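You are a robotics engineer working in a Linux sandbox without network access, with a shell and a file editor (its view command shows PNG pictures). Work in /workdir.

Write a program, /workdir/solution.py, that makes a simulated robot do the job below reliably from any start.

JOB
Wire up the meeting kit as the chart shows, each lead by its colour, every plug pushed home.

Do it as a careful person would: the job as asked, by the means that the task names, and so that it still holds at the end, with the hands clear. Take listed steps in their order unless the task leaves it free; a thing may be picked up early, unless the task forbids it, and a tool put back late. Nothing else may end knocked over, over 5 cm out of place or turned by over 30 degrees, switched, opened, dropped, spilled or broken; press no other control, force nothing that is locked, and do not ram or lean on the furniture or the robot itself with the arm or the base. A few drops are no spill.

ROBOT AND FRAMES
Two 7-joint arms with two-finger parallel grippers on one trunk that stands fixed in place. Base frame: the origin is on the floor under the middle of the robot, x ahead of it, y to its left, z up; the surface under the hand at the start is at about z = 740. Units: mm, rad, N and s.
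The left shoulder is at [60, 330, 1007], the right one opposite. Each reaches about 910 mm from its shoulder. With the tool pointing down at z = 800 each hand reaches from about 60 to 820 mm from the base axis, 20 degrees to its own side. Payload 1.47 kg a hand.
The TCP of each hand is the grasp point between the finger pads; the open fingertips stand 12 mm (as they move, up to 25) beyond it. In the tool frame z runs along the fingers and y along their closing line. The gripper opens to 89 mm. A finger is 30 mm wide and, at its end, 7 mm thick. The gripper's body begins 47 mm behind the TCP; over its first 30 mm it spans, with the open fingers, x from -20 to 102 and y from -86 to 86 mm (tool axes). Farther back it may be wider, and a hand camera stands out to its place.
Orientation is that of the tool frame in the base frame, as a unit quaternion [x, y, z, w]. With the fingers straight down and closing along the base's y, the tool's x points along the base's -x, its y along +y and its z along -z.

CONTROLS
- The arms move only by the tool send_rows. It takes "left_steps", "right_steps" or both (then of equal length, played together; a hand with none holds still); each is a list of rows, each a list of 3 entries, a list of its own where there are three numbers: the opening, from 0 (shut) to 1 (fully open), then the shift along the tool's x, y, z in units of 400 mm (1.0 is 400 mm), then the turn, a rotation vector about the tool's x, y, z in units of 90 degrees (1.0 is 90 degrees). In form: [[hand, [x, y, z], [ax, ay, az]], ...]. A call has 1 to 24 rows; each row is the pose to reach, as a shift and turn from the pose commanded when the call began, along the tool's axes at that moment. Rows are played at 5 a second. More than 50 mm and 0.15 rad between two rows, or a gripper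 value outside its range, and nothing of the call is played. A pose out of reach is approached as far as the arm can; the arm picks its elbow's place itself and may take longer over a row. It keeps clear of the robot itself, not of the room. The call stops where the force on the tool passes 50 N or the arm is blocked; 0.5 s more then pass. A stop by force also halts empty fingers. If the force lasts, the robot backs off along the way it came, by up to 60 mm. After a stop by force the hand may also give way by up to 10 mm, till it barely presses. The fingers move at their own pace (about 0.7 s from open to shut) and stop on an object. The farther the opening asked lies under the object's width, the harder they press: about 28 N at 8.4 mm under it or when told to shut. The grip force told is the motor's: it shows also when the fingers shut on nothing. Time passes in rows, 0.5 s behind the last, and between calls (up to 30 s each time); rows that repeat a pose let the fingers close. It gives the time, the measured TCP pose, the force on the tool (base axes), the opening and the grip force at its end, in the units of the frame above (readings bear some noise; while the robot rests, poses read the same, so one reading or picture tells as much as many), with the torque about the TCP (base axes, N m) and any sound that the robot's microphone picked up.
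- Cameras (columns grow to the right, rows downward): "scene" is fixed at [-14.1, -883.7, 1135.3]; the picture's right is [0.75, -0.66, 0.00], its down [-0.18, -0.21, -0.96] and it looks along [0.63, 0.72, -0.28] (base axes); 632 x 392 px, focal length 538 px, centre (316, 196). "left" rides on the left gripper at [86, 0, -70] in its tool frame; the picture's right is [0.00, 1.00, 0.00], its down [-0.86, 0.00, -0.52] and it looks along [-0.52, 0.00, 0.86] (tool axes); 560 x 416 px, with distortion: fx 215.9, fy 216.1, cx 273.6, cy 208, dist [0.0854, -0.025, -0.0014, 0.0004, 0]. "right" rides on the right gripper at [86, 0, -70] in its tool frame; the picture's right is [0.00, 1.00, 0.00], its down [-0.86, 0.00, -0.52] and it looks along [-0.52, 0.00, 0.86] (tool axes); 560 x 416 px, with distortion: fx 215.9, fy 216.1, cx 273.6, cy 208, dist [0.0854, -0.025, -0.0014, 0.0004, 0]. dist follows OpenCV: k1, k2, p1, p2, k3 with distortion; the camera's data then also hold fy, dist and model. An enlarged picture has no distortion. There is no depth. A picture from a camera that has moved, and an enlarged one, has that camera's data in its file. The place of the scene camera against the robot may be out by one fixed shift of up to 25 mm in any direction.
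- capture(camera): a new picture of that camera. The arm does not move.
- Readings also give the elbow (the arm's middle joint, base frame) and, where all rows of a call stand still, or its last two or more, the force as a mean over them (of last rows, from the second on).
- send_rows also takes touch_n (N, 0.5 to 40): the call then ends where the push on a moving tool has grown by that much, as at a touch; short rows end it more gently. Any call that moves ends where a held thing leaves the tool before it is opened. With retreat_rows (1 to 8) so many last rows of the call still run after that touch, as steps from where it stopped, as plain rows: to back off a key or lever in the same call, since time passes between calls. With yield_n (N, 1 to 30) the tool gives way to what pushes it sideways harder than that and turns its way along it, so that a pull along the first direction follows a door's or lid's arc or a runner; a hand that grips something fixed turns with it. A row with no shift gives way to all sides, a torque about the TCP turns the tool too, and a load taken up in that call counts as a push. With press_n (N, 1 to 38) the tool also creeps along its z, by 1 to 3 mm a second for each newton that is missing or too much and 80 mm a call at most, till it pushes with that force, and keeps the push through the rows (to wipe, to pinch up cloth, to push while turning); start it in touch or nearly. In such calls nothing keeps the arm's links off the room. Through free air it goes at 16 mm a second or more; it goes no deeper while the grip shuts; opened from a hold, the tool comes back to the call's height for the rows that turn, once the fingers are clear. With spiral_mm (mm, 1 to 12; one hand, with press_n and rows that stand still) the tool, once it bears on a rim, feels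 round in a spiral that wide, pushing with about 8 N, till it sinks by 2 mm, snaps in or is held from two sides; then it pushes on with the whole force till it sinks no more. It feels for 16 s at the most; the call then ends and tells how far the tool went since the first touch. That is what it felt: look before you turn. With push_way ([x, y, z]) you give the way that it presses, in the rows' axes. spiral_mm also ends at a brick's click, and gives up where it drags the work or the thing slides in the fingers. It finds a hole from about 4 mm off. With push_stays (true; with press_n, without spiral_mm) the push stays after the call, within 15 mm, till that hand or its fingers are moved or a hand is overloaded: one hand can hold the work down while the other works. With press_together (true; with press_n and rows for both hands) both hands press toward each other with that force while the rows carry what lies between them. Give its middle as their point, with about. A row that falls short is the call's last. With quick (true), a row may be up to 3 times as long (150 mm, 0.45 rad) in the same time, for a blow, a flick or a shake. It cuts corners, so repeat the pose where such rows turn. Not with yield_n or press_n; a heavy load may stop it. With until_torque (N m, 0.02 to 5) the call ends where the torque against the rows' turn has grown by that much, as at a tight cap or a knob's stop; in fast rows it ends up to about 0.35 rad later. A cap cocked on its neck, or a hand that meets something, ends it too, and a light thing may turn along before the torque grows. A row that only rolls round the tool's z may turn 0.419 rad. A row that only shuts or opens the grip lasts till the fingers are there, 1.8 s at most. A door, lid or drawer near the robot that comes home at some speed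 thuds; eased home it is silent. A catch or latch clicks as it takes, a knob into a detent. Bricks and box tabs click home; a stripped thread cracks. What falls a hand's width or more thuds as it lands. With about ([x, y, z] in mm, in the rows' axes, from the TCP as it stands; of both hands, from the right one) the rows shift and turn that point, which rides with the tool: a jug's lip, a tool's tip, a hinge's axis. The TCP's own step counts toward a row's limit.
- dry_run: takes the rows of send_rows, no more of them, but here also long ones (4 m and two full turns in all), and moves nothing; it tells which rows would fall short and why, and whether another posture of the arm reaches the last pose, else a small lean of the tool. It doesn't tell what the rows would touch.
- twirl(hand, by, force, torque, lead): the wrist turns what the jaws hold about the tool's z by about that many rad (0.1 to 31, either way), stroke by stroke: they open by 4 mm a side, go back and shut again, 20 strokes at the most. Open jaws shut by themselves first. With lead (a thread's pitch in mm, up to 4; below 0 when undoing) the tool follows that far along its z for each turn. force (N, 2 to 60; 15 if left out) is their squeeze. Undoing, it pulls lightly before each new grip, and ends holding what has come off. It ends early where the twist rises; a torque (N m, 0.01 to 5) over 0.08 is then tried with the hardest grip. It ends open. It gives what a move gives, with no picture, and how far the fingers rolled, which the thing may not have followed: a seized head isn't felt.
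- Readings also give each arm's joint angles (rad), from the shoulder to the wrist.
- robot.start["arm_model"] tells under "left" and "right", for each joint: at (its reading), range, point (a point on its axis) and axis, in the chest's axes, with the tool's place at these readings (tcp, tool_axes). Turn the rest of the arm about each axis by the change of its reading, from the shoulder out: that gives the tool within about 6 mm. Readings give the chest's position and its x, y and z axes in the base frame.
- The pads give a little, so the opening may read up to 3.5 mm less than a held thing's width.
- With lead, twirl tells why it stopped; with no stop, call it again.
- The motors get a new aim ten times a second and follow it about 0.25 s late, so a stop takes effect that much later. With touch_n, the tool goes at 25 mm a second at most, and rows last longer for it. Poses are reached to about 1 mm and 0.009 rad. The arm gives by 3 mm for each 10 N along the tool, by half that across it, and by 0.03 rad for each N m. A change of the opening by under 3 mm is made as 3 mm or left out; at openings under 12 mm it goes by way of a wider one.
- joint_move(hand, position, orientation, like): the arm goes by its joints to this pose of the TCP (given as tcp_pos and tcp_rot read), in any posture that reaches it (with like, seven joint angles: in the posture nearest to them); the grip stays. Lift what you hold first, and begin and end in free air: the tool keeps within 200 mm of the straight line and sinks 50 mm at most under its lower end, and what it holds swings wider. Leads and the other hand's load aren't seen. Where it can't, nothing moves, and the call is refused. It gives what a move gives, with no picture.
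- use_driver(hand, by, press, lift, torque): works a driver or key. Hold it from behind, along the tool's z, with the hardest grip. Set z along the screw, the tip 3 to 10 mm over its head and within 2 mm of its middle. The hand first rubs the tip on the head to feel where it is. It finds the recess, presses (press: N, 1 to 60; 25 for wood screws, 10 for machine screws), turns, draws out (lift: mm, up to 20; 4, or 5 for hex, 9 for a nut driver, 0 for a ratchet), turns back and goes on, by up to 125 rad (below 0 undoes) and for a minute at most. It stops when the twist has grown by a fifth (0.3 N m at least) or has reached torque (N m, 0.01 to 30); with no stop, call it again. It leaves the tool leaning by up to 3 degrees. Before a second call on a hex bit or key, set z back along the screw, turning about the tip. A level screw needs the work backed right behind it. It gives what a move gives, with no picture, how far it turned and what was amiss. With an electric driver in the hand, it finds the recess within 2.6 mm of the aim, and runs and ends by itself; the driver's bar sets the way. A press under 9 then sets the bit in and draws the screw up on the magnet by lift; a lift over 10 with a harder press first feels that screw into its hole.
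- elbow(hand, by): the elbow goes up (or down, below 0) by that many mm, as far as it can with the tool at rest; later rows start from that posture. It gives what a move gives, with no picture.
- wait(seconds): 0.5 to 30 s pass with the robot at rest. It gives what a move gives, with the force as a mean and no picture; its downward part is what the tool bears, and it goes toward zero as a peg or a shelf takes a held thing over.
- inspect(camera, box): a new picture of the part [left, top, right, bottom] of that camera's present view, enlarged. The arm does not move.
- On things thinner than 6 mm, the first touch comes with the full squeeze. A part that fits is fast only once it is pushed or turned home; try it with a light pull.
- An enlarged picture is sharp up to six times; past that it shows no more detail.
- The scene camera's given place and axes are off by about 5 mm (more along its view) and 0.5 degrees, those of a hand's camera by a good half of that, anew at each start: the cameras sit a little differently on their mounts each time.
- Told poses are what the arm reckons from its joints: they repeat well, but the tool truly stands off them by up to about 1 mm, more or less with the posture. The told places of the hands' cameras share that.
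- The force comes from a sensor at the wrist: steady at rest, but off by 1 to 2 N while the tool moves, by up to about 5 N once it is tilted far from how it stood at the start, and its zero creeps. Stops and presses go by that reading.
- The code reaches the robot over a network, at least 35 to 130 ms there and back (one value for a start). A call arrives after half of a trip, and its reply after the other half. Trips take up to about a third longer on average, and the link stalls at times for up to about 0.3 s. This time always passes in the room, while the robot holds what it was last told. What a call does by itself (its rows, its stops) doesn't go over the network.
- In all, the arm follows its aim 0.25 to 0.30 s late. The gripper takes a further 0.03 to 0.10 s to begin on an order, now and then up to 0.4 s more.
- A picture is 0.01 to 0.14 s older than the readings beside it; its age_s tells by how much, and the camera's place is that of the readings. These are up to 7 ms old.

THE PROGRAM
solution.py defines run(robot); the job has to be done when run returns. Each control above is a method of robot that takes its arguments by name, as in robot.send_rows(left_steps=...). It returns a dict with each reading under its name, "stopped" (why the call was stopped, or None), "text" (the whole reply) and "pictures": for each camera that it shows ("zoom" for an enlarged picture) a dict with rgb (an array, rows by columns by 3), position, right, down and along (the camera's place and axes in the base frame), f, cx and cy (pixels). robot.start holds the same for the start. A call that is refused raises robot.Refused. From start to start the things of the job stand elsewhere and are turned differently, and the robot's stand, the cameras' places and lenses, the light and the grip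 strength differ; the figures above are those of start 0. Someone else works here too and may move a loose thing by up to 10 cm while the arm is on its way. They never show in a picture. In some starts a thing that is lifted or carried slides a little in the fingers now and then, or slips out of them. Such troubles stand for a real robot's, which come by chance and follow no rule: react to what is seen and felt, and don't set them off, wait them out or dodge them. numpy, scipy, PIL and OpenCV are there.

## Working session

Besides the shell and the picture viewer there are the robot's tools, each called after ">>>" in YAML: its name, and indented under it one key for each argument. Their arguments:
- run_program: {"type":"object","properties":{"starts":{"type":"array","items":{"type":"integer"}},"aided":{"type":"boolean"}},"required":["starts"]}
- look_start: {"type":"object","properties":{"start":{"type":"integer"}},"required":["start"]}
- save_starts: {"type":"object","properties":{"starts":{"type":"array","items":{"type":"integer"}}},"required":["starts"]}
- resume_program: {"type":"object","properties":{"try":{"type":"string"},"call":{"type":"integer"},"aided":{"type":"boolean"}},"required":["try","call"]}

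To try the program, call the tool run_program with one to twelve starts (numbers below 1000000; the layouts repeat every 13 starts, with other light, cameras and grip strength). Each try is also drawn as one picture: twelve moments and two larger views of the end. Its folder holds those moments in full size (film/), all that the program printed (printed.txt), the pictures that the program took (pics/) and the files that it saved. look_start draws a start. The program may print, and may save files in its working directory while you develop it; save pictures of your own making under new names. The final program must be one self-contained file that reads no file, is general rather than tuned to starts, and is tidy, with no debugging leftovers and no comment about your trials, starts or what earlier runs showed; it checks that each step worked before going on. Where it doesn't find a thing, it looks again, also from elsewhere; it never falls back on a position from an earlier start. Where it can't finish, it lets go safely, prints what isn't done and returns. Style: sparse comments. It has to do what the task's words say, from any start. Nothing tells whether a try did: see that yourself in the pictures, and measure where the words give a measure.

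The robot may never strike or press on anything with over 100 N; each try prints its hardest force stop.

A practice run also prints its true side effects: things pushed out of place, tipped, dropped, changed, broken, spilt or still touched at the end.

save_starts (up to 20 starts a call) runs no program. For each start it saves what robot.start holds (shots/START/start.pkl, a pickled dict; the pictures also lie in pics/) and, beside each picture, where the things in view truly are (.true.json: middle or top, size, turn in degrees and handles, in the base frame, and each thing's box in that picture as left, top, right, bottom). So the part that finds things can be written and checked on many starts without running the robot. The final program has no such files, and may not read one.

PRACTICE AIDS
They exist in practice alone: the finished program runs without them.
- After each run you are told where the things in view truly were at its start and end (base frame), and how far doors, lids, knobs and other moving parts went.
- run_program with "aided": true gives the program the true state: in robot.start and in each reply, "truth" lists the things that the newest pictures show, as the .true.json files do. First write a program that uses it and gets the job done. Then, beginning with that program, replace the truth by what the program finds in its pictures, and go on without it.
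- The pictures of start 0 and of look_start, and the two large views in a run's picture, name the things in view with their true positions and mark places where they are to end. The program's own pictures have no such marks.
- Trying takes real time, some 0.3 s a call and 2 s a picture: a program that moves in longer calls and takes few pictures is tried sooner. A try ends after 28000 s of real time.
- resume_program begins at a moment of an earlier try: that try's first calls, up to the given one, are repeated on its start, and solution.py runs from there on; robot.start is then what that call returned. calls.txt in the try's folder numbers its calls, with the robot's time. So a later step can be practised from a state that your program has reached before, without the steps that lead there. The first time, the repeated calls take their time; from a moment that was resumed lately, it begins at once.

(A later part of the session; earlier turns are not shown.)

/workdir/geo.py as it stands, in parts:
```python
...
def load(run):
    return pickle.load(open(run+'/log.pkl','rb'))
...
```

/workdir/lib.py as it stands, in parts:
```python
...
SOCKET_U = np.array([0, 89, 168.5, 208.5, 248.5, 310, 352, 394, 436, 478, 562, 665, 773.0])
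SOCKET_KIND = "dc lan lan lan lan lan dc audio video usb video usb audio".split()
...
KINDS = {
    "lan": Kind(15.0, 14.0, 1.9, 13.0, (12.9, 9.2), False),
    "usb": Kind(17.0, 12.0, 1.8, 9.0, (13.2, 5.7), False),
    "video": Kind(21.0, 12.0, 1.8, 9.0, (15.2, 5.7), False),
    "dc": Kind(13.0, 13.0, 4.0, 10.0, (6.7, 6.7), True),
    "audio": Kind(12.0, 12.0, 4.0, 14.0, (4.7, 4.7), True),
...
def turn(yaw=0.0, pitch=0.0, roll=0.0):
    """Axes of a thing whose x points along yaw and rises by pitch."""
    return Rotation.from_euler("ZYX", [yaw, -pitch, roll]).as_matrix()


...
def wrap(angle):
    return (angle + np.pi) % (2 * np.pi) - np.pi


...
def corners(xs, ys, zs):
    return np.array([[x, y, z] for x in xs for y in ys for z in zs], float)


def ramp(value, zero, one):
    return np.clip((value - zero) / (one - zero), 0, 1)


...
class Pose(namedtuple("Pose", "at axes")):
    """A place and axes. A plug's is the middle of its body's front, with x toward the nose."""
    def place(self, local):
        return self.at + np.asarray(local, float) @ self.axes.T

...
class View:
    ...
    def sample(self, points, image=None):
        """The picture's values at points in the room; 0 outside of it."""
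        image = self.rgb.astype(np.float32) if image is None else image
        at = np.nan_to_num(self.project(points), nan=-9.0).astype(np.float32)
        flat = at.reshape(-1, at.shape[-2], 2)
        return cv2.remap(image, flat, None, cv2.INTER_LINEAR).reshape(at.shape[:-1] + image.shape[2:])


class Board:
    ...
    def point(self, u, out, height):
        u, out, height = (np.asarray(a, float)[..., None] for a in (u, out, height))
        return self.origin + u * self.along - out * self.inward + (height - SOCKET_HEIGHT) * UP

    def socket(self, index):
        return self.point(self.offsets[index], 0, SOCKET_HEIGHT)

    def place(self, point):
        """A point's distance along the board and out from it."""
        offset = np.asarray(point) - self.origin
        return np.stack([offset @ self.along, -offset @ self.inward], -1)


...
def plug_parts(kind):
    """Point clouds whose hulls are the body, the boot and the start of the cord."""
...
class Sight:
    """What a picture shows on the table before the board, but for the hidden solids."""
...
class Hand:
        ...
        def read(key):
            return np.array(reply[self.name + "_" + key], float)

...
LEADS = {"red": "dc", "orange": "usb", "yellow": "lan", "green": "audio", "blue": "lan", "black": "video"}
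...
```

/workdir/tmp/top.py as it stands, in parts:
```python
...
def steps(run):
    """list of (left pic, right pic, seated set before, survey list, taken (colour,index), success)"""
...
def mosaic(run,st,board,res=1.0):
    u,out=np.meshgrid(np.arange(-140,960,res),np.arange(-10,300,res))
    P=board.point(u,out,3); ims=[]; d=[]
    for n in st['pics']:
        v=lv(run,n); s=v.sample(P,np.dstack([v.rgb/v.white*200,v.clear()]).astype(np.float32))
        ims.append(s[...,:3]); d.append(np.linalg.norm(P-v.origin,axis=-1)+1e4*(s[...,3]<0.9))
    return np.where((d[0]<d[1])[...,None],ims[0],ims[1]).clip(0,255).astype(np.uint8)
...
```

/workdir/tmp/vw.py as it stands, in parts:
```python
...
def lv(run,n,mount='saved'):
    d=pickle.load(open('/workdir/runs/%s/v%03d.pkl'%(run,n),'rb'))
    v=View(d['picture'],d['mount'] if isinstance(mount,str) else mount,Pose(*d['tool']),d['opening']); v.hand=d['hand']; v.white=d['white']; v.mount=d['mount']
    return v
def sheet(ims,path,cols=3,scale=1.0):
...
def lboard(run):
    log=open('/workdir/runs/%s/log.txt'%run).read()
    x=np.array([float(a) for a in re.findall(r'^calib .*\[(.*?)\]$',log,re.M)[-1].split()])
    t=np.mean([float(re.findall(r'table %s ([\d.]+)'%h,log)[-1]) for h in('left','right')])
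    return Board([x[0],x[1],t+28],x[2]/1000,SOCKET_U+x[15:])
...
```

View /workdir/tmp/x.png

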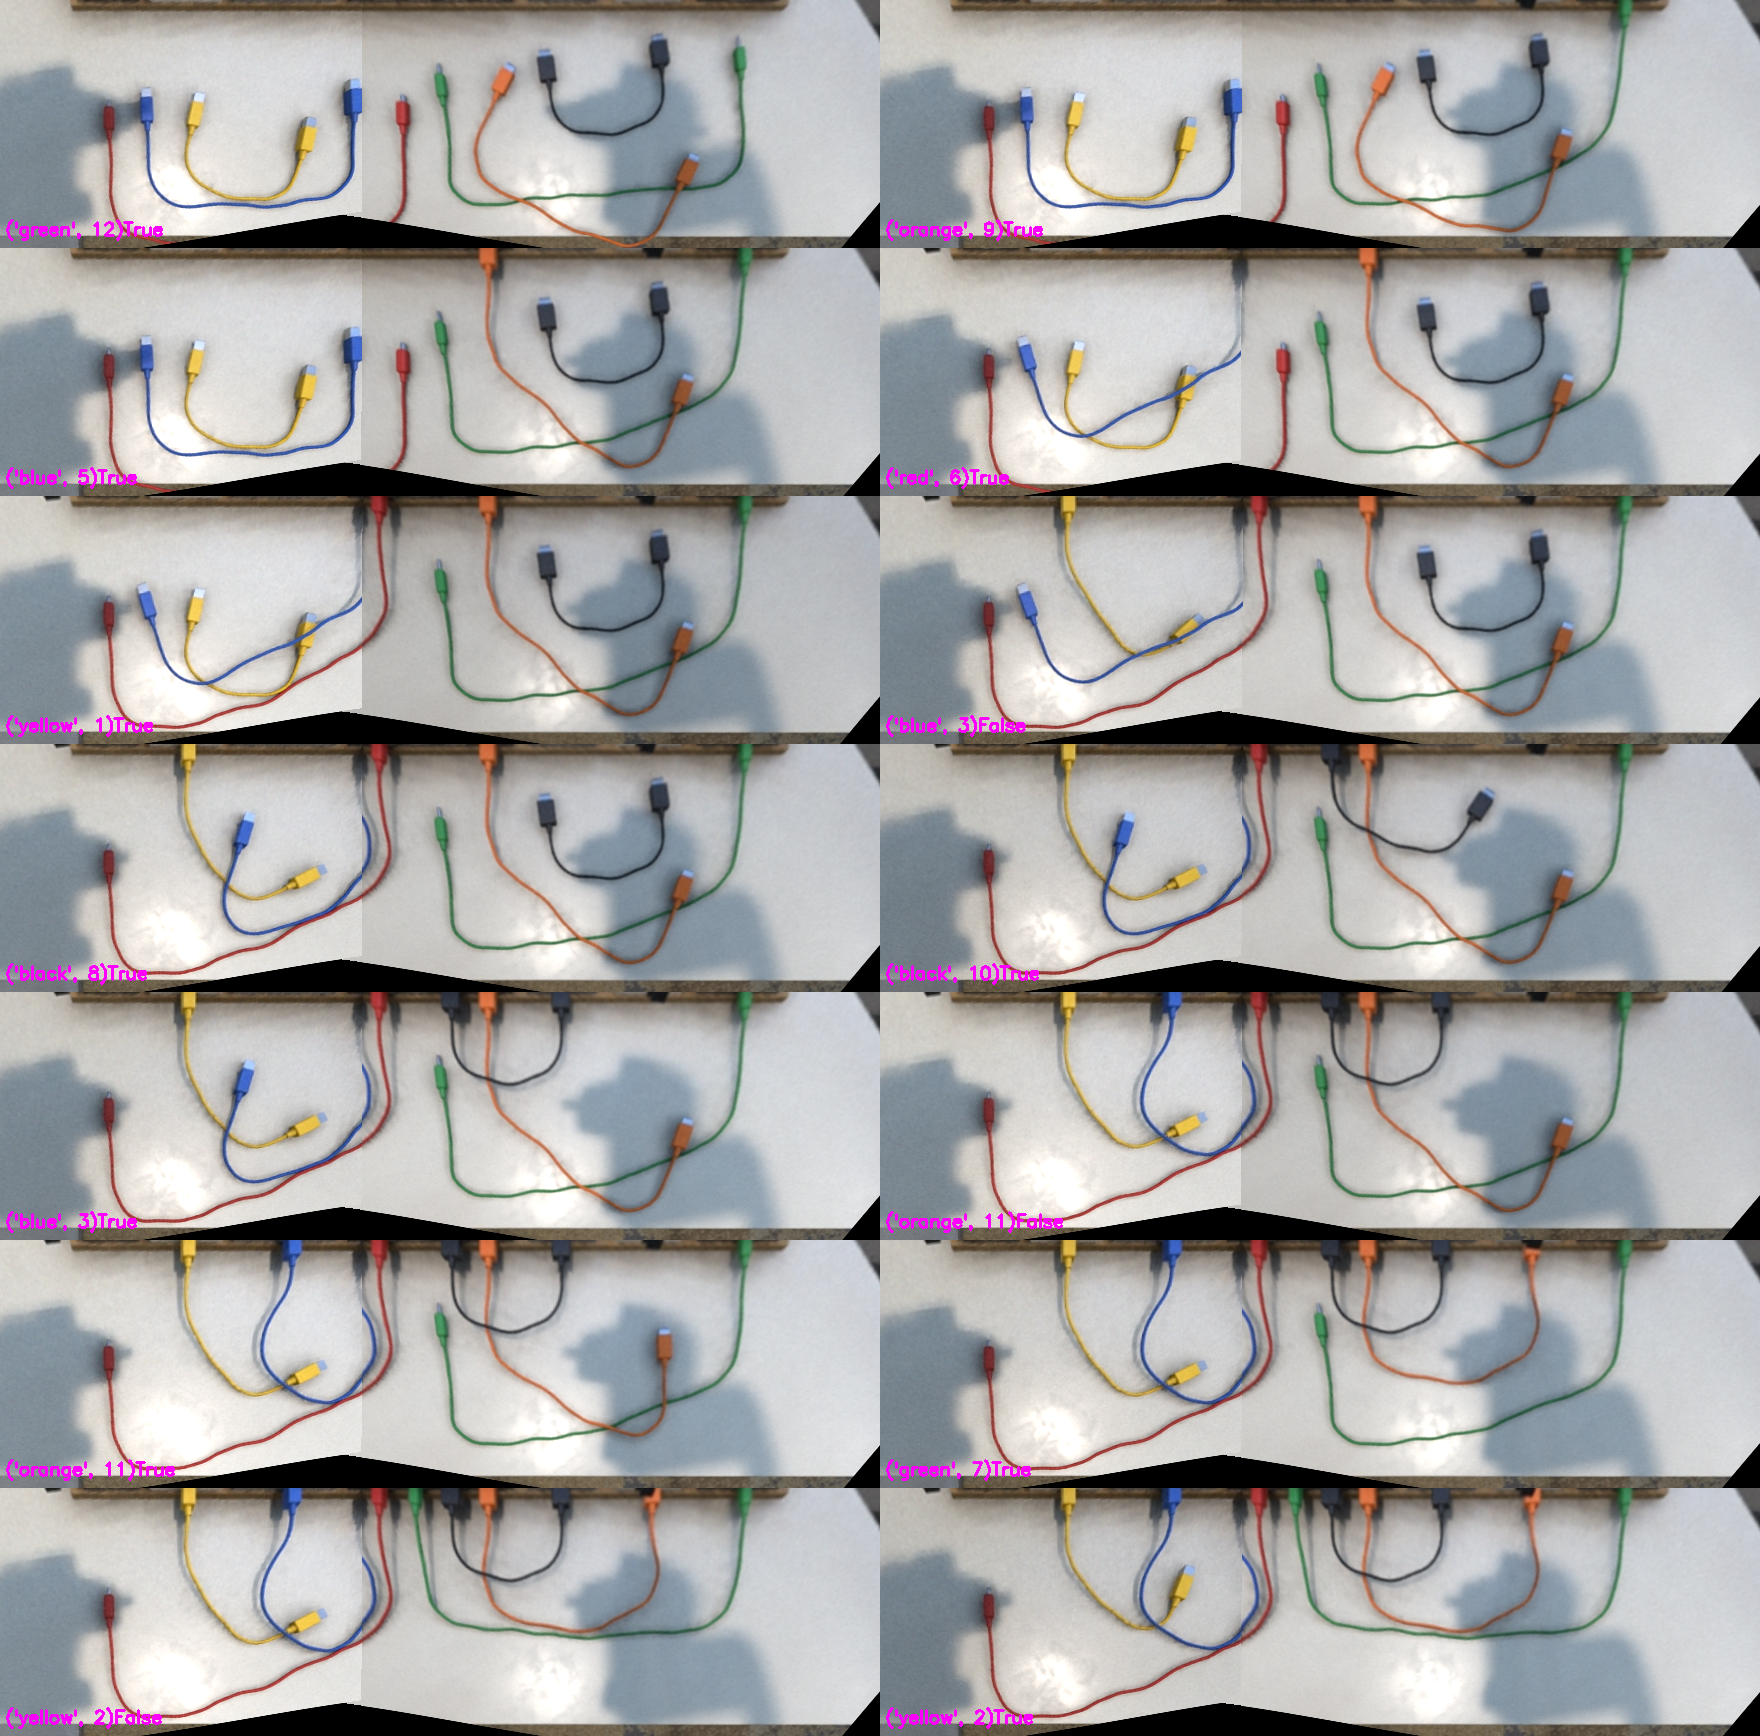

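```bash
cd /workdir/tmp; cat > cord.py <<'E'
from top import *
from scipy.sparse import coo_matrix
from scipy.sparse.csgraph import dijkstra
LINK=10.0
def flat(board,p):
    q=board.place(p); return q[...,0]+1j*q[...,1]
def trace(sights,board,colour,ends,seated):
    """ends: two plug poses"""
    u,out=np.meshgrid(np.arange(-160,960,3.0),np.arange(9,340,3.0))
    spots=u+1j*out
    heads=[flat(board,e.place(corners(-np.arange(5)*LINK,[0],[0]))) for e in ends]
    height=3+np.max([0*u]+[25*ramp(abs(spots-h[-1]),100,10) for h,s in zip(heads,seated) if s],axis=0)
    P=board.point(u,out,height)
    seen=[s.view.sample(P,np.dstack([cv2.dilate(s.maps[colour],np.ones((2,2))),s.clutter,s.usable]).astype(np.float32)) for s in sights]
    own,other,shown=np.moveaxis(np.max(seen,axis=0),-1,0)
    cost=np.minimum(1+24*(1-own)**2,25-20*np.maximum(other,1-shown))
    cost[np.min([abs(spots-h[1]) for h in heads],axis=0)<24]=200
    idx=np.arange(cost.size).reshape(cost.shape)
    pairs=[(idx[:,:-1],idx[:,1:]),(idx[:-1],idx[1:]),(idx[:-1,:-1],idx[1:,1:]),(idx[:-1,1:],idx[1:,:-1])]
    a,b=(np.concatenate([p[k].ravel() for p in pairs]) for k in (0,1))
    spots,cost=spots.ravel(),cost.ravel()
    first,last=(abs(spots-(2*h[-1]-h[-2])).argmin() for h in heads)
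    prev=dijkstra(coo_matrix(((cost[a]+cost[b])*abs(spots[a]-spots[b]),(a,b)),(cost.size,)*2).tocsr(),False,last,True)[1]
    path=[first]
    while path[-1]!=last: path.append(prev[path[-1]])
    line=spots[path]
    line=ndimage.gaussian_filter1d(line.real,2,mode='nearest')+1j*ndimage.gaussian_filter1d(line.imag,2,mode='nearest')
    line=np.r_[heads[0],line,heads[1][::-1]]
    run=np.r_[0,np.cumsum(abs(np.diff(line)))]
    return np.interp(np.linspace(0,run[-1],int(round(run[-1]/LINK))+1),run,line)
def state(run,st,board,wiring):
    hid=[Pose(board.socket(i),turn(board.yaw)).place(np.vstack(plug_parts(KINDS[SOCKET_KIND[i]])[:2])) for i in st['seated']]
    vs=[lv(run,n) for n in st['pics']]
    S=[Sight(v,v.white,board,hid) for v in vs]
    res={}
    for c in LEADS:
        ends=[(Pose(board.socket(i),turn(board.yaw)),True) for i in sorted(st['seated']) if wiring[i]==c]
        ends+=[(Pose(board.point(p[1][0],p[1][1],6),turn(p[2])),False) for p in st['loose'] if p[0]==c]
        if len(ends)!=2: continue
        ends.sort(key=lambda e:board.place(e[0].at)[0])
        res[c]=(trace(S,board,c,[e[0] for e in ends],[e[1] for e in ends]),[e[1] for e in ends])
    return res
def wiring_of(run):
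    log=open('/workdir/runs/%s/log.txt'%run).read()
    return eval([w for w in re.findall(r'^chart (.*)',log,re.M) if len(w)>5][-1])
def draw(im,line,col,res=1.25):
    cv2.polylines(im,[np.c_[(line.real+140)/res,(line.imag+10)/res].round().astype(np.int32)],False,col,1,cv2.LINE_AA)
def work(run):
    try: b=lboard(run); w=wiring_of(run)
    except Exception: return run,None
    sts=steps(run)[:18]
    for st in sts: st['cords']=state(run,st,b,w)
    return run,sts
if __name__=='__main__':
    import multiprocessing as mp,os
    runs=sorted(os.path.basename(r) for r in glob.glob('/workdir/runs/01[56]_*'))
    with mp.Pool(os.cpu_count()) as p: D={r:s for r,s in p.map(work,runs) if s}
    pickle.dump(D,open('cords.pkl','wb'))
    for c in LEADS:
        print(c,[len(s[0]['cords'][c][0]) if c in s[0]['cords'] else None for s in D.values()])
        print('   all',np.percentile([len(st['cords'][c][0]) for s in D.values() for st in s if c in st['cords']],[0,2,10,50,90,98,100]))
E
nproc; time python3 cord.py
cat > x7.py <<'E'
from cord import *
D=pickle.load(open('cords.pkl','rb')); ims=[]
for run,k in [(r,0) for r in list(D)[10:17]]+[(r,7) for r in list(D)[10:17]]:
    st=D[run][k]; im=mosaic(run,st,lboard(run),1.25)
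    for c,(line,_) in st['cords'].items(): draw(im,line,(255,0,255))
    cv2.putText(im,run,(5,235),0,0.6,(255,0,255),2); ims.append(im)
sheet(ims,'x.png',2)
E
python3 x7.py
```

```text
2
red [54, 66, 56, 67, 65, 63, 66, 65, 66, 66, None, 63, 66, 63, 66, 65, 53, 65, 64, 67]
   all [53. 57. 63. 66. 67. 67. 67.]
orange [49, 49, 49, 49, 49, 49, 49, 49, 49, 49, 49, 49, 49, 49, 49, 49, 49, 49, 49, 49]
   all [32.   32.   48.   49.   49.   49.84 51.  ]
yellow [31, 31, 31, 31, 31, 31, 31, 31, 31, 31, 31, 31, 31, 31, 31, 31, 31, 31, 31, 31]
   all [21. 21. 30. 31. 31. 31. 31.]
green [67, 64, 65, 67, 67, 67, 67, 67, 64, 67, None, 66, 67, 67, 67, 66, 67, 67, 67, 67]
   all [64. 64. 66. 67. 67. 68. 68.]
blue [None, 48, 47, 47, 50, 49, 49, 37, 48, 50, 50, 49, 50, 49, 49, 37, None, 49, 48, 49]
   all [24. 37. 45. 49. 49. 50. 50.]
black [31, 31, 31, 31, 31, 31, 31, 31, 31, 31, 31, 31, 31, 31, 31, 31, 31, 31, 31, 31]
   all [25.   29.   30.   31.   31.   32.78 40.  ]
real	0m50.989s
user	1m27.784s
sys	0m4.515s
```

View /workdir/tmp/x.png

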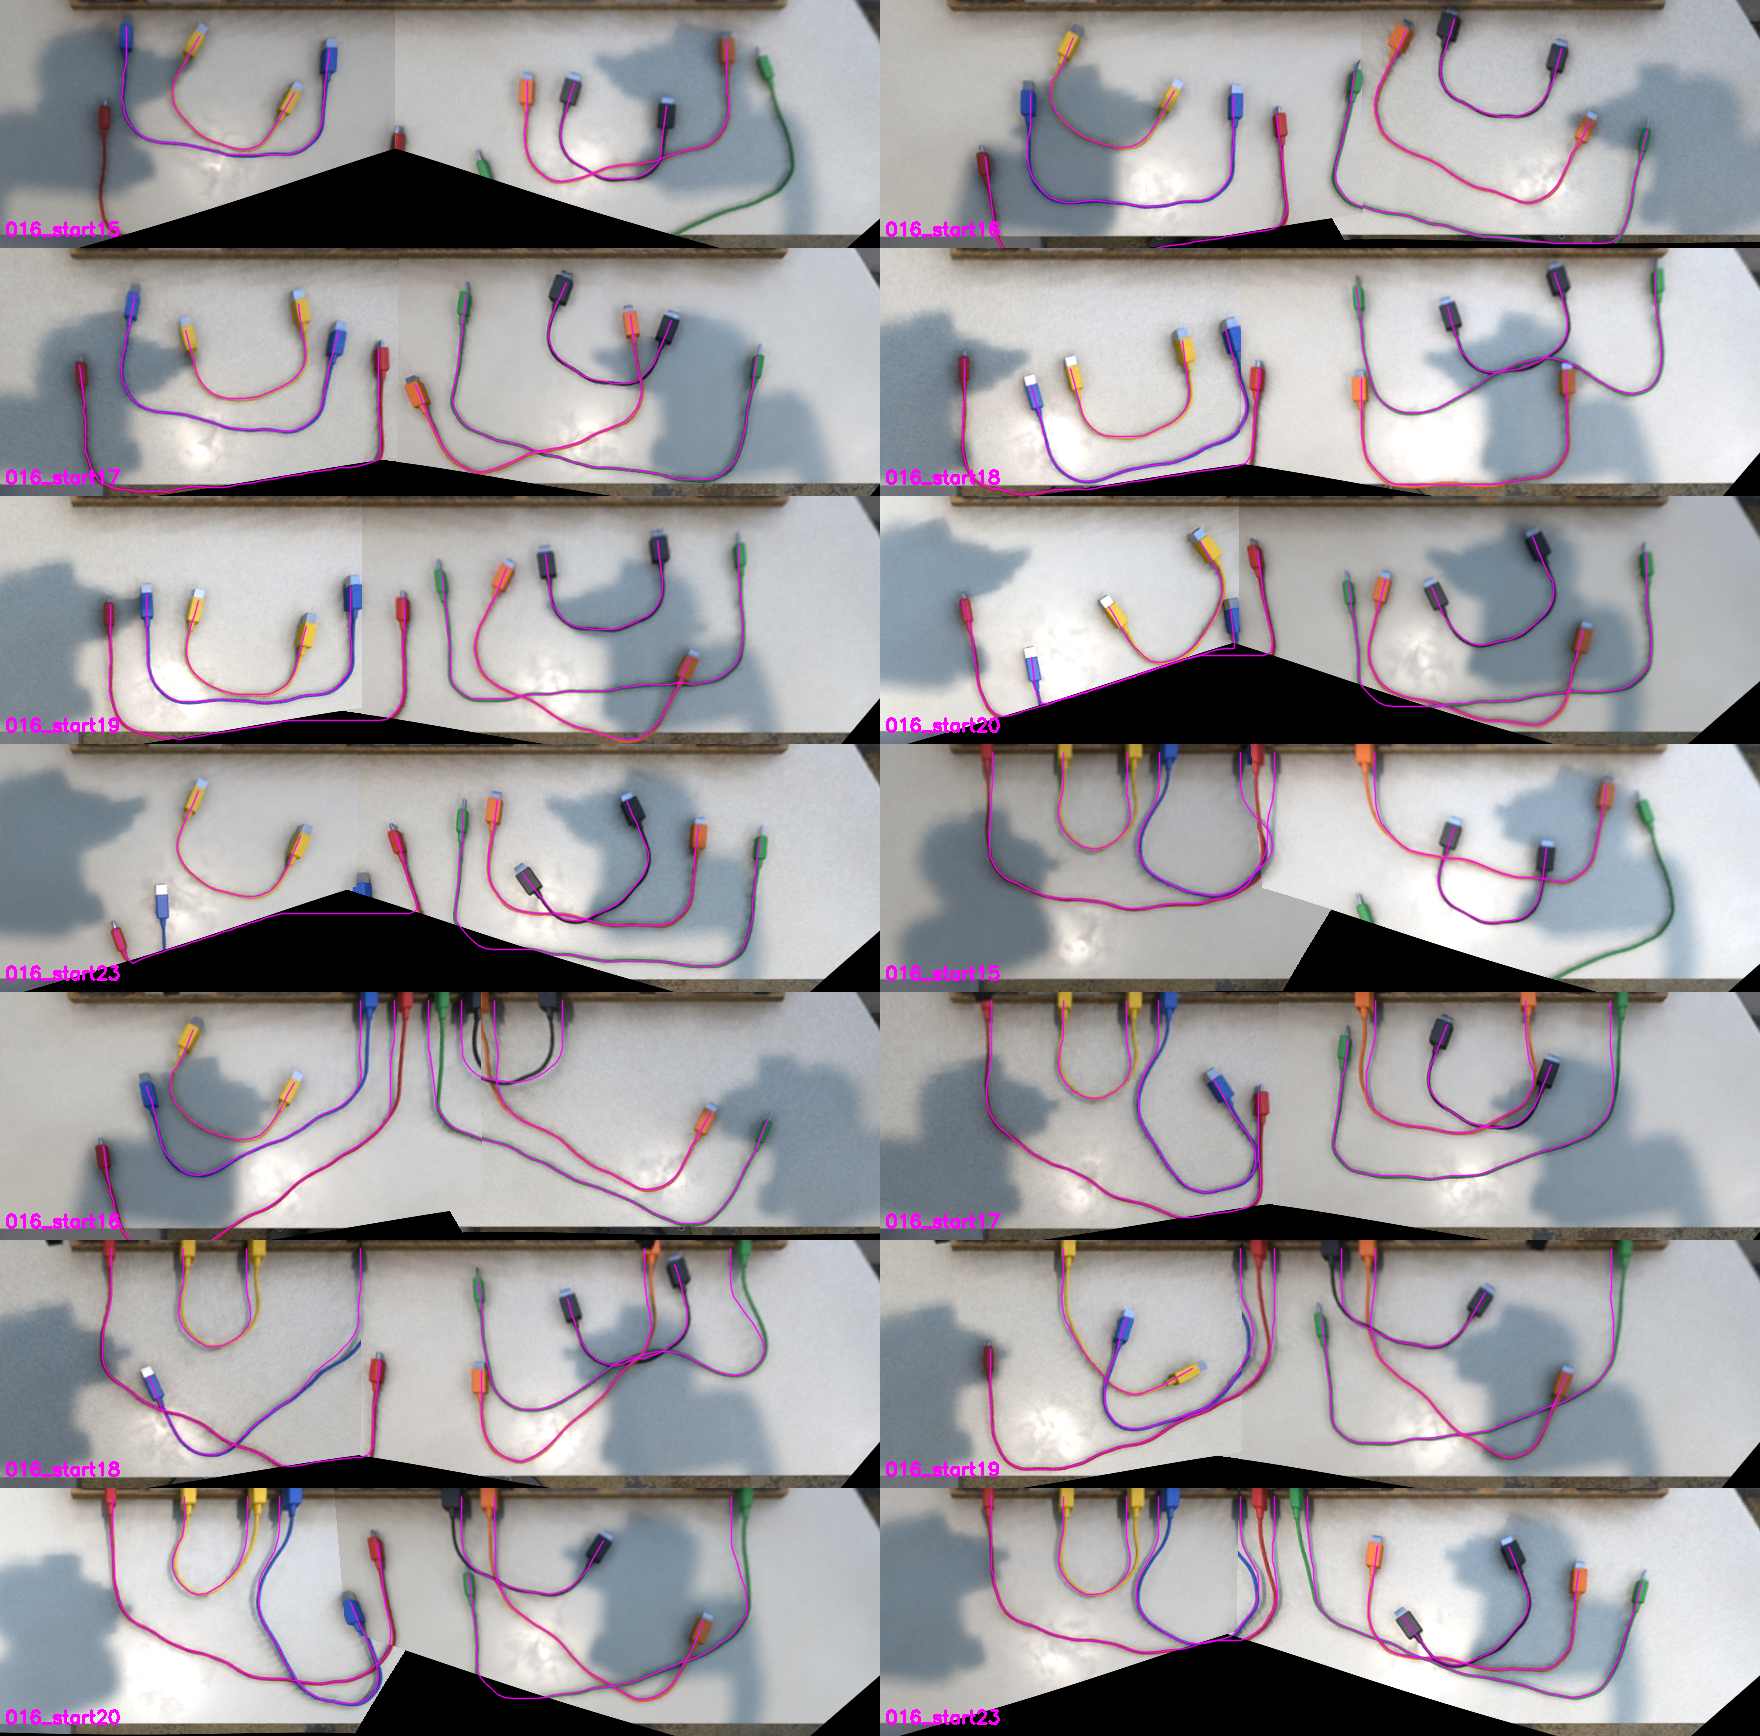

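```bash
cd /workdir/tmp; cat > rod.py <<'E'
from cord import *
import os
def dragged(cord,goal,pinned,B=2e5,plug=3.0,air=100,keep=0.0,steps=10,iters=4,floor=0.5,airf=0.05):
    n=len(cord)-1
    link=abs(np.diff(cord)).mean()
    angles=np.unwrap(np.angle(np.diff(cord)))
    k=np.arange(1,n+1)*link
    friction=link*np.where(k>k[-1]-35,1e4 if pinned else plug,airf+ramp(k,air-30,air+30)*(ramp(k[-1]-k,air-30,air+30) if pinned else 1))
    D=np.diff(np.eye(n),axis=0)
    stiff=np.full(n-1,B/link); stiff[:3]*=300; stiff[-3:]*=300
    rest=keep*D@angles; rest[:3]=0; rest[-3:]=0
    K=D.T*stiff@D
    head,swing=cord[0],wrap(np.pi/2-angles[0])
    nodes=cord[1:]
    for s in range(1,steps+1):
        at=head+(goal-head)*s/steps
        angles[0]+=swing/steps
        for _ in range(iters):
            links=link*np.exp(1j*angles)
            miss=at+np.cumsum(links)-nodes
            J=np.tril(np.broadcast_to(1j*links,(n,n)))
            w=friction/np.maximum(abs(miss),floor)
            A=(J.conj().T*w@J).real+K
            g=(J.conj().T@(w*miss)).real+D.T@(stiff*(D@angles-rest))
            angles[1:]-=np.linalg.solve(A[1:,1:]+np.eye(n-1)*B/link*0.02,g[1:])
        new=at+np.cumsum(link*np.exp(1j*angles))
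        nodes=np.where(friction>1e3,nodes,new)
    return np.r_[goal,new]
D=pickle.load(open('cords.pkl','rb'))
FULL={'red':67,'green':67,'blue':49,'orange':49,'black':31,'yellow':31}
cases=[]
for run,sts in D.items():
    w=wiring_of(run)
    for a,b in zip(sts,sts[1:]):
        if not a['ok'] or not a['take']: continue
        c,i=a['take']
        if c not in a['cords'] or c not in b['cords']: continue
        (A,sa),(Bc,sb)=a['cords'][c],b['cords'][c]
        if abs(len(A)-FULL[c])>2 or abs(len(Bc)-FULL[c])>2: continue
        right=i==max(j for j in w if w[j]==c)
        if right: A,Bc,sa=A[::-1],Bc[::-1],sa[::-1]
        if sa[0]: continue
        cases.append((run,c,i,A,Bc,sa[1]))
def err(case,**k):
    run,c,i,A,Bc,pin=case
    P=dragged(A,SOCKET_U[i]+0j,pin,**k)
    fine=np.interp(np.arange(0,len(P)-1,0.2),np.arange(len(P)),P)
    return abs(Bc[:,None]-fine).min(1).max(),abs(P[-2]-Bc[-2]),P
def ev(**k):
    E=np.array([err(c,**k)[:2] for c in cases]); pin=np.array([c[5] for c in cases])
    return 'first max %s twin %s last max %s'%(np.percentile(E[~pin,0],[50,90,100]).round(1),np.percentile(E[~pin,1],[50,90,100]).round(1),np.percentile(E[pin,0],[50,90,100]).round(1))
if __name__=='__main__':
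    print(len(cases))
    for keep in (0,1):
      for B in (1e4,3e4,1e5,3e5):
        for plug in (2,5):
          print(keep,B,plug,ev(B=B,keep=keep,plug=plug),flush=True)
E
OMP_NUM_THREADS=1 python3 rod.py
```

```text
184
0 10000.0 2 first max [27.6 56.2 88.6] twin [ 34.9  59.8 142.1] last max [19.2 49.3 70.1]
0 10000.0 5 first max [27.6 56.1 88.5] twin [ 35.4  60.6 142.2] last max [19.2 49.3 70.1]
0 30000.0 2 first max [26.8 45.9 70.6] twin [14.5 58.4 84.5] last max [22.1 38.1 66.5]
0 30000.0 5 first max [26.7 47.3 71.1] twin [13.8 55.9 85.8] last max [22.1 38.1 66.5]
0 100000.0 2 first max [26.  42.4 71.2] twin [ 3.  59.9 64.5] last max [21.1 40.  64.8]
0 100000.0 5 first max [25.2 48.8 71.7] twin [ 2.7 63.  67.9] last max [21.1 40.  64.8]
0 300000.0 2 first max [26.7 39.4 76.1] twin [ 8.9 57.1 61.6] last max [22.  38.1 57.1]
0 300000.0 5 first max [25.6 43.2 76.1] twin [ 3.3 58.3 63.4] last max [22.  38.1 57.1]
1 10000.0 2 first max [27.6 54.5 80.3] twin [ 35.1  56.3 127.3] last max [18.2 50.  70.3]
1 10000.0 5 first max [27.7 54.6 80.5] twin [ 36.1  56.5 128. ] last max [18.2 50.  70.3]
1 30000.0 2 first max [23.9 46.8 71.4] twin [13.2 57.7 92.5] last max [20.5 34.6 66.7]
1 30000.0 5 first max [23.9 46.  71.4] twin [13.  55.1 93.7] last max [20.5 34.6 66.7]
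1 100000.0 2 first max [21.7 42.  70.2] twin [ 3.1 53.6 64.1] last max [15.1 36.2 66.9]
1 100000.0 5 first max [21.7 47.3 70.8] twin [ 2.9 59.7 65.8] last max [15.1 36.2 66.9]
1 300000.0 2 first max [16.6 32.8 70.5] twin [ 3.1 41.1 64.1] last max [ 9.  29.4 56.3]
1 300000.0 5 first max [16.8 42.2 70.5] twin [ 2.9 50.1 63.9] last max [ 9.  29.4 56.3]
```

```bash
cd /workdir/tmp; cat > x8.py <<'E'
from rod import *
for keep in (0,0.5,1):
  for B in (1e5,3e5,1e6):
    for plug in (1.5,):
      print(keep,B,plug,ev(B=B,keep=keep,plug=plug,steps=6,iters=12),flush=True)
E
OMP_NUM_THREADS=1 python3 x8.py
cat > x9.py <<'E'
from rod import *
k=eval(sys.argv[1]); ims=[]
for case in cases[::4][:40]:
    run,c,i,A,Bc,pin=case
    e=err(case,**k); im=np.full((250,400,3),255,np.uint8); o=np.mean(Bc.real)-250+140
    draw(im,A-o,(170,170,170)); draw(im,Bc-o,(0,160,0)); draw(im,e[2]-o,(255,0,0)); cv2.putText(im,'%s %s %d %.0f'%(run[4:],c,i,e[0]),(5,240),0,0.5,(0,0,0)); ims.append(im)
sheet(ims,'x.png',5,0.85)
E
python3 x9.py "dict(B=3e5,keep=1,plug=1.5,steps=6,iters=12)"
```

```text
0 100000.0 1.5 first max [25.4 42.6 70.5] twin [ 3.4 59.1 77.8] last max [21.  37.6 65.9]
0 300000.0 1.5 first max [26.4 41.8 78.5] twin [ 7.5 57.5 71.6] last max [21.5 37.1 59.4]
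0 1000000.0 1.5 first max [ 51.8  85.9 127.1] twin [ 49.4  91.1 163.6] last max [19.8 41.1 88.9]
0.5 100000.0 1.5 first max [23.4 42.4 70.2] twin [ 3.1 55.5 63.2] last max [18.2 38.2 66.3]
0.5 300000.0 1.5 first max [20.6 32.8 71.2] twin [ 3.5 47.9 60.6] last max [15.3 33.  58.5]
0.5 1000000.0 1.5 first max [ 22.2  47.3 106.7] twin [17.5 44.5 98.5] last max [12.1 27.3 37.1]
1 100000.0 1.5 first max [22.4 40.2 70.1] twin [ 3.3 51.4 63.9] last max [16.  36.8 66.8]
1 300000.0 1.5 first max [16.8 31.4 70.3] twin [ 2.9 38.1 64. ] last max [ 9.6 29.7 60.7]
1 1000000.0 1.5 first max [10.8 25.2 58.6] twin [ 4.5 20.8 51.9] last max [ 6.9 17.9 34.4]
```

View /workdir/tmp/x.png

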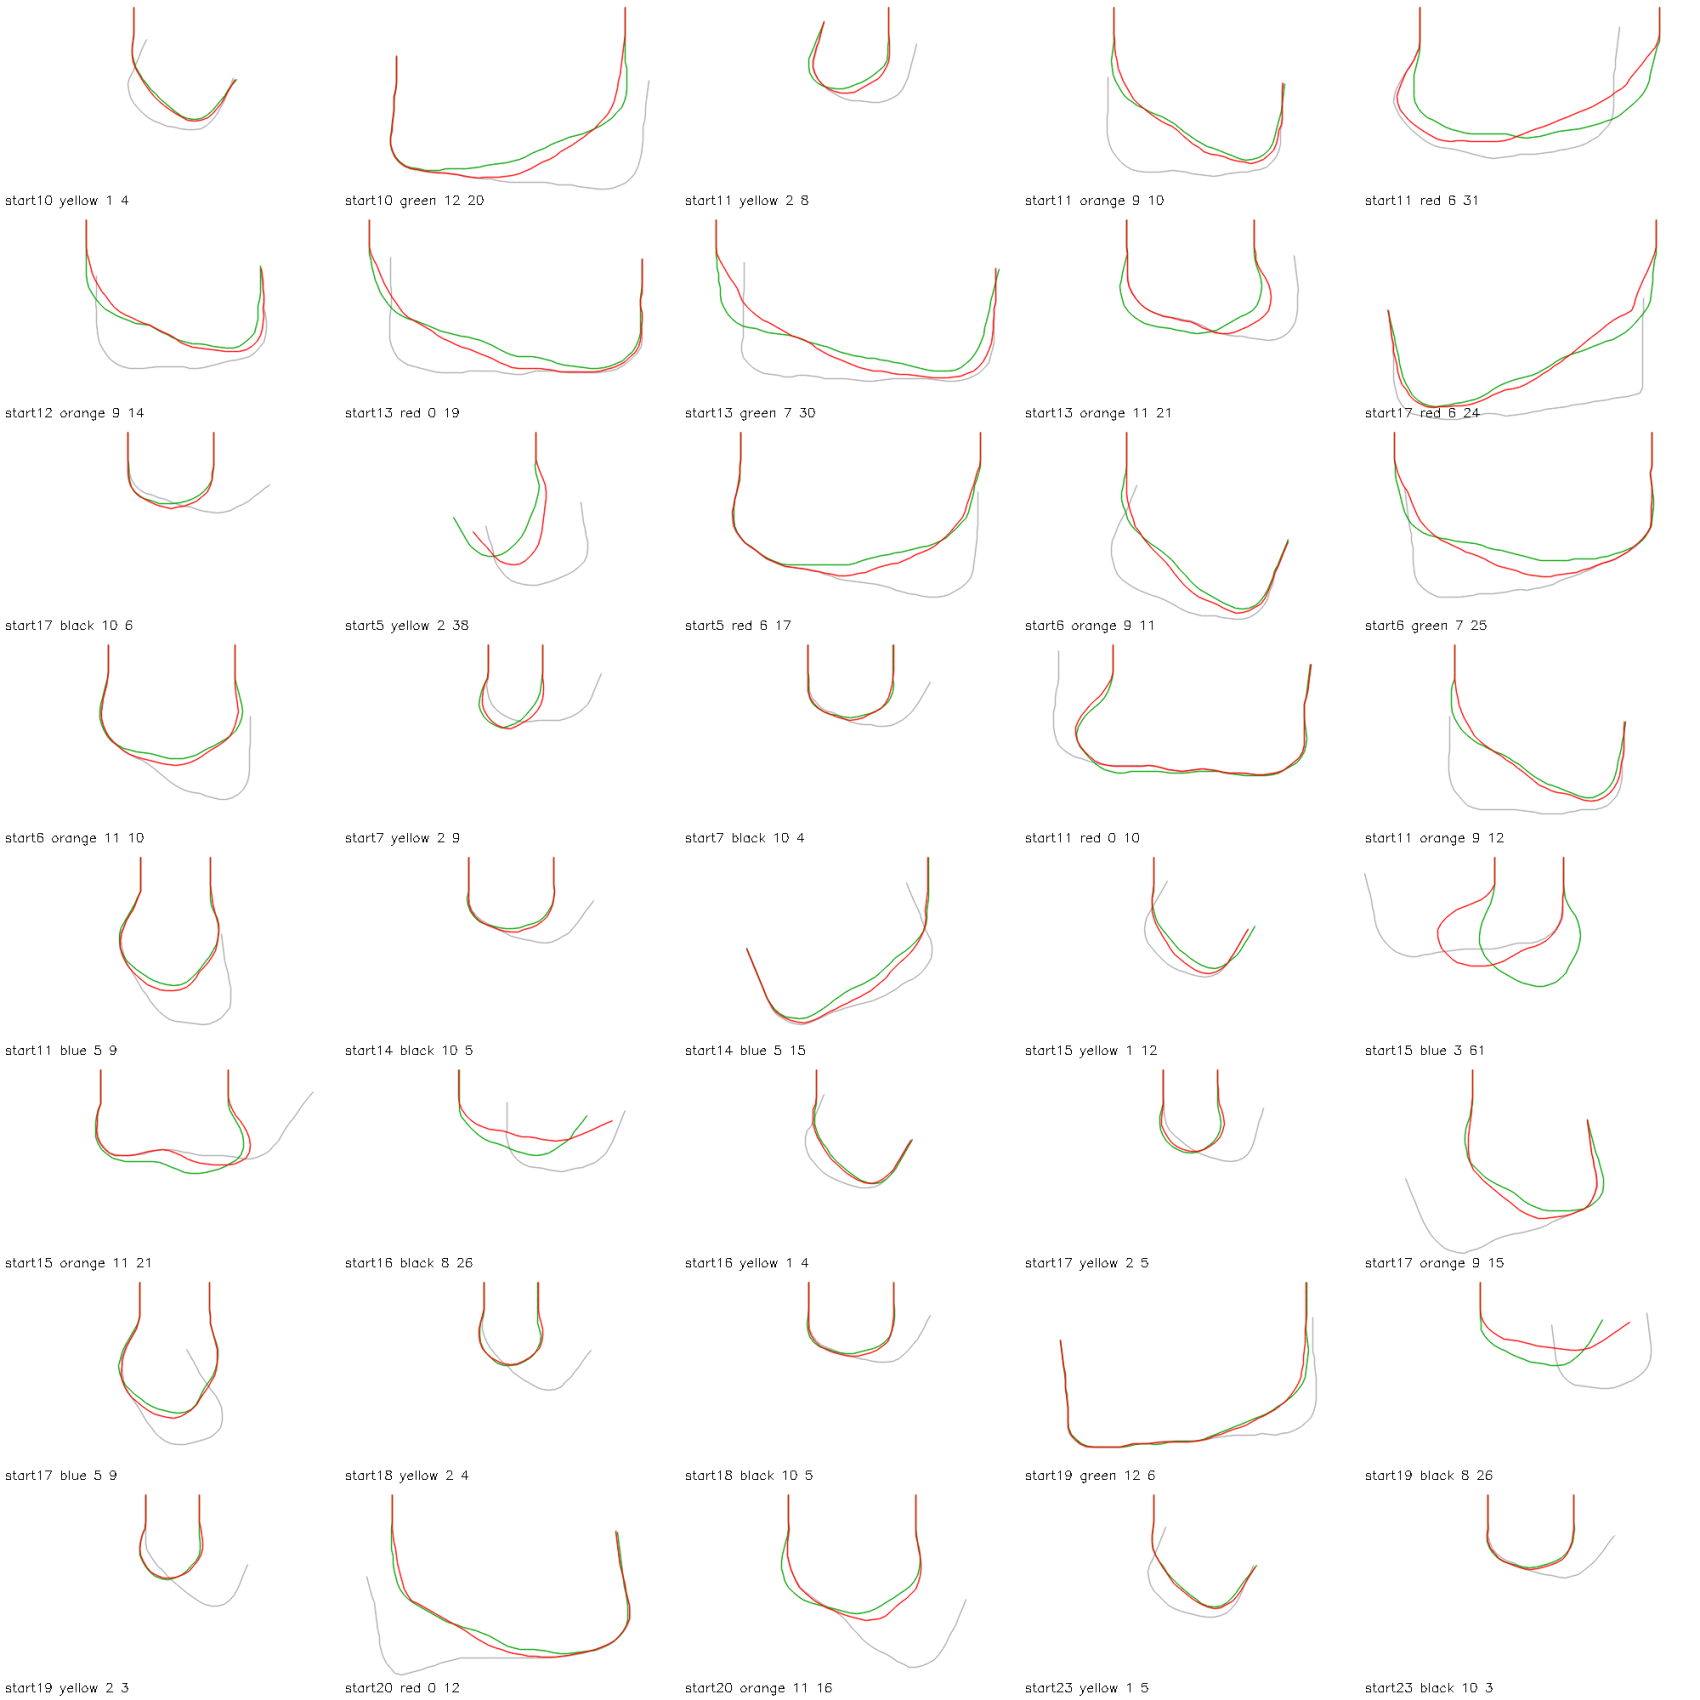

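```bash
cd /workdir/tmp; cat > x8.py <<'E'
from rod import *
import multiprocessing as mp, itertools
def f(k): return k,ev(**k)
ks=[dict(B=B,plug=p,air=a,keep=1,steps=6,iters=8) for B in (7e5,1.4e6,3e6) for p in (1.5,4) for a in (100,160,220)]
with mp.Pool(2) as P:
    for k,r in P.imap(f,ks): print(k['B'],k['plug'],k['air'],r,flush=True)
E
time OMP_NUM_THREADS=1 python3 x8.py
```

```text
700000.0 1.5 100 first max [11.3 22.4 66.6] twin [ 3.7 24.7 56. ] last max [ 7.4 20.9 40.9]
700000.0 1.5 160 first max [11.5 21.8 65.6] twin [ 3.7 22.8 52.4] last max [ 6.6 19.6 34.3]
700000.0 1.5 220 first max [10.7 23.9 61.3] twin [ 3.7 20.4 36.3] last max [ 5.8 18.4 31.1]
700000.0 4 100 first max [10.8 28.4 67.3] twin [ 2.8 35.  63.4] last max [ 7.4 20.9 40.9]
700000.0 4 160 first max [11.3 27.3 66.6] twin [ 2.8 34.1 63.1] last max [ 6.6 19.6 34.3]
700000.0 4 220 first max [11.3 27.5 63.1] twin [ 2.7 32.4 61.6] last max [ 5.8 18.4 31.1]
1400000.0 1.5 100 first max [10.4 23.8 52.3] twin [ 5.8 20.6 49. ] last max [ 6.4 16.6 29.2]
1400000.0 1.5 160 first max [10.  24.  46.9] twin [ 6.2 19.  45.2] last max [ 5.6 15.8 24.8]
1400000.0 1.5 220 first max [ 9.4 23.6 38.8] twin [ 6.5 20.1 55.7] last max [ 5.8 15.7 23.9]
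1400000.0 4 100 first max [ 9.9 23.4 50. ] twin [ 3.  23.1 49.5] last max [ 6.4 16.6 29.2]
1400000.0 4 160 first max [ 9.6 23.3 45.7] twin [ 3.  22.  45.1] last max [ 5.6 15.8 24.8]
1400000.0 4 220 first max [ 8.9 20.3 33.8] twin [ 3.  19.5 32.8] last max [ 5.8 15.7 23.9]
3000000.0 1.5 100 first max [14.2 35.9 95.9] twin [ 9.5 37.1 93.2] last max [ 5.9 14.2 24.7]
3000000.0 1.5 160 first max [14.2 34.8 93.7] twin [ 9.7 35.  95.8] last max [ 5.8 14.  24.3]
3000000.0 1.5 220 first max [16.1 39.6 92.3] twin [ 10.7  42.9 102.8] last max [ 5.8 15.4 24.9]
3000000.0 4 100 first max [11.7 24.1 39.2] twin [ 4.5 19.5 47.3] last max [ 5.9 14.2 24.7]
3000000.0 4 160 first max [11.5 23.5 40.9] twin [ 4.7 19.4 51.7] last max [ 5.8 14.  24.3]
3000000.0 4 220 first max [11.6 24.3 46.4] twin [ 4.7 22.6 63.2] last max [ 5.8 15.4 24.9]
real	0m7.884s
user	0m14.892s
sys	0m0.068s
```

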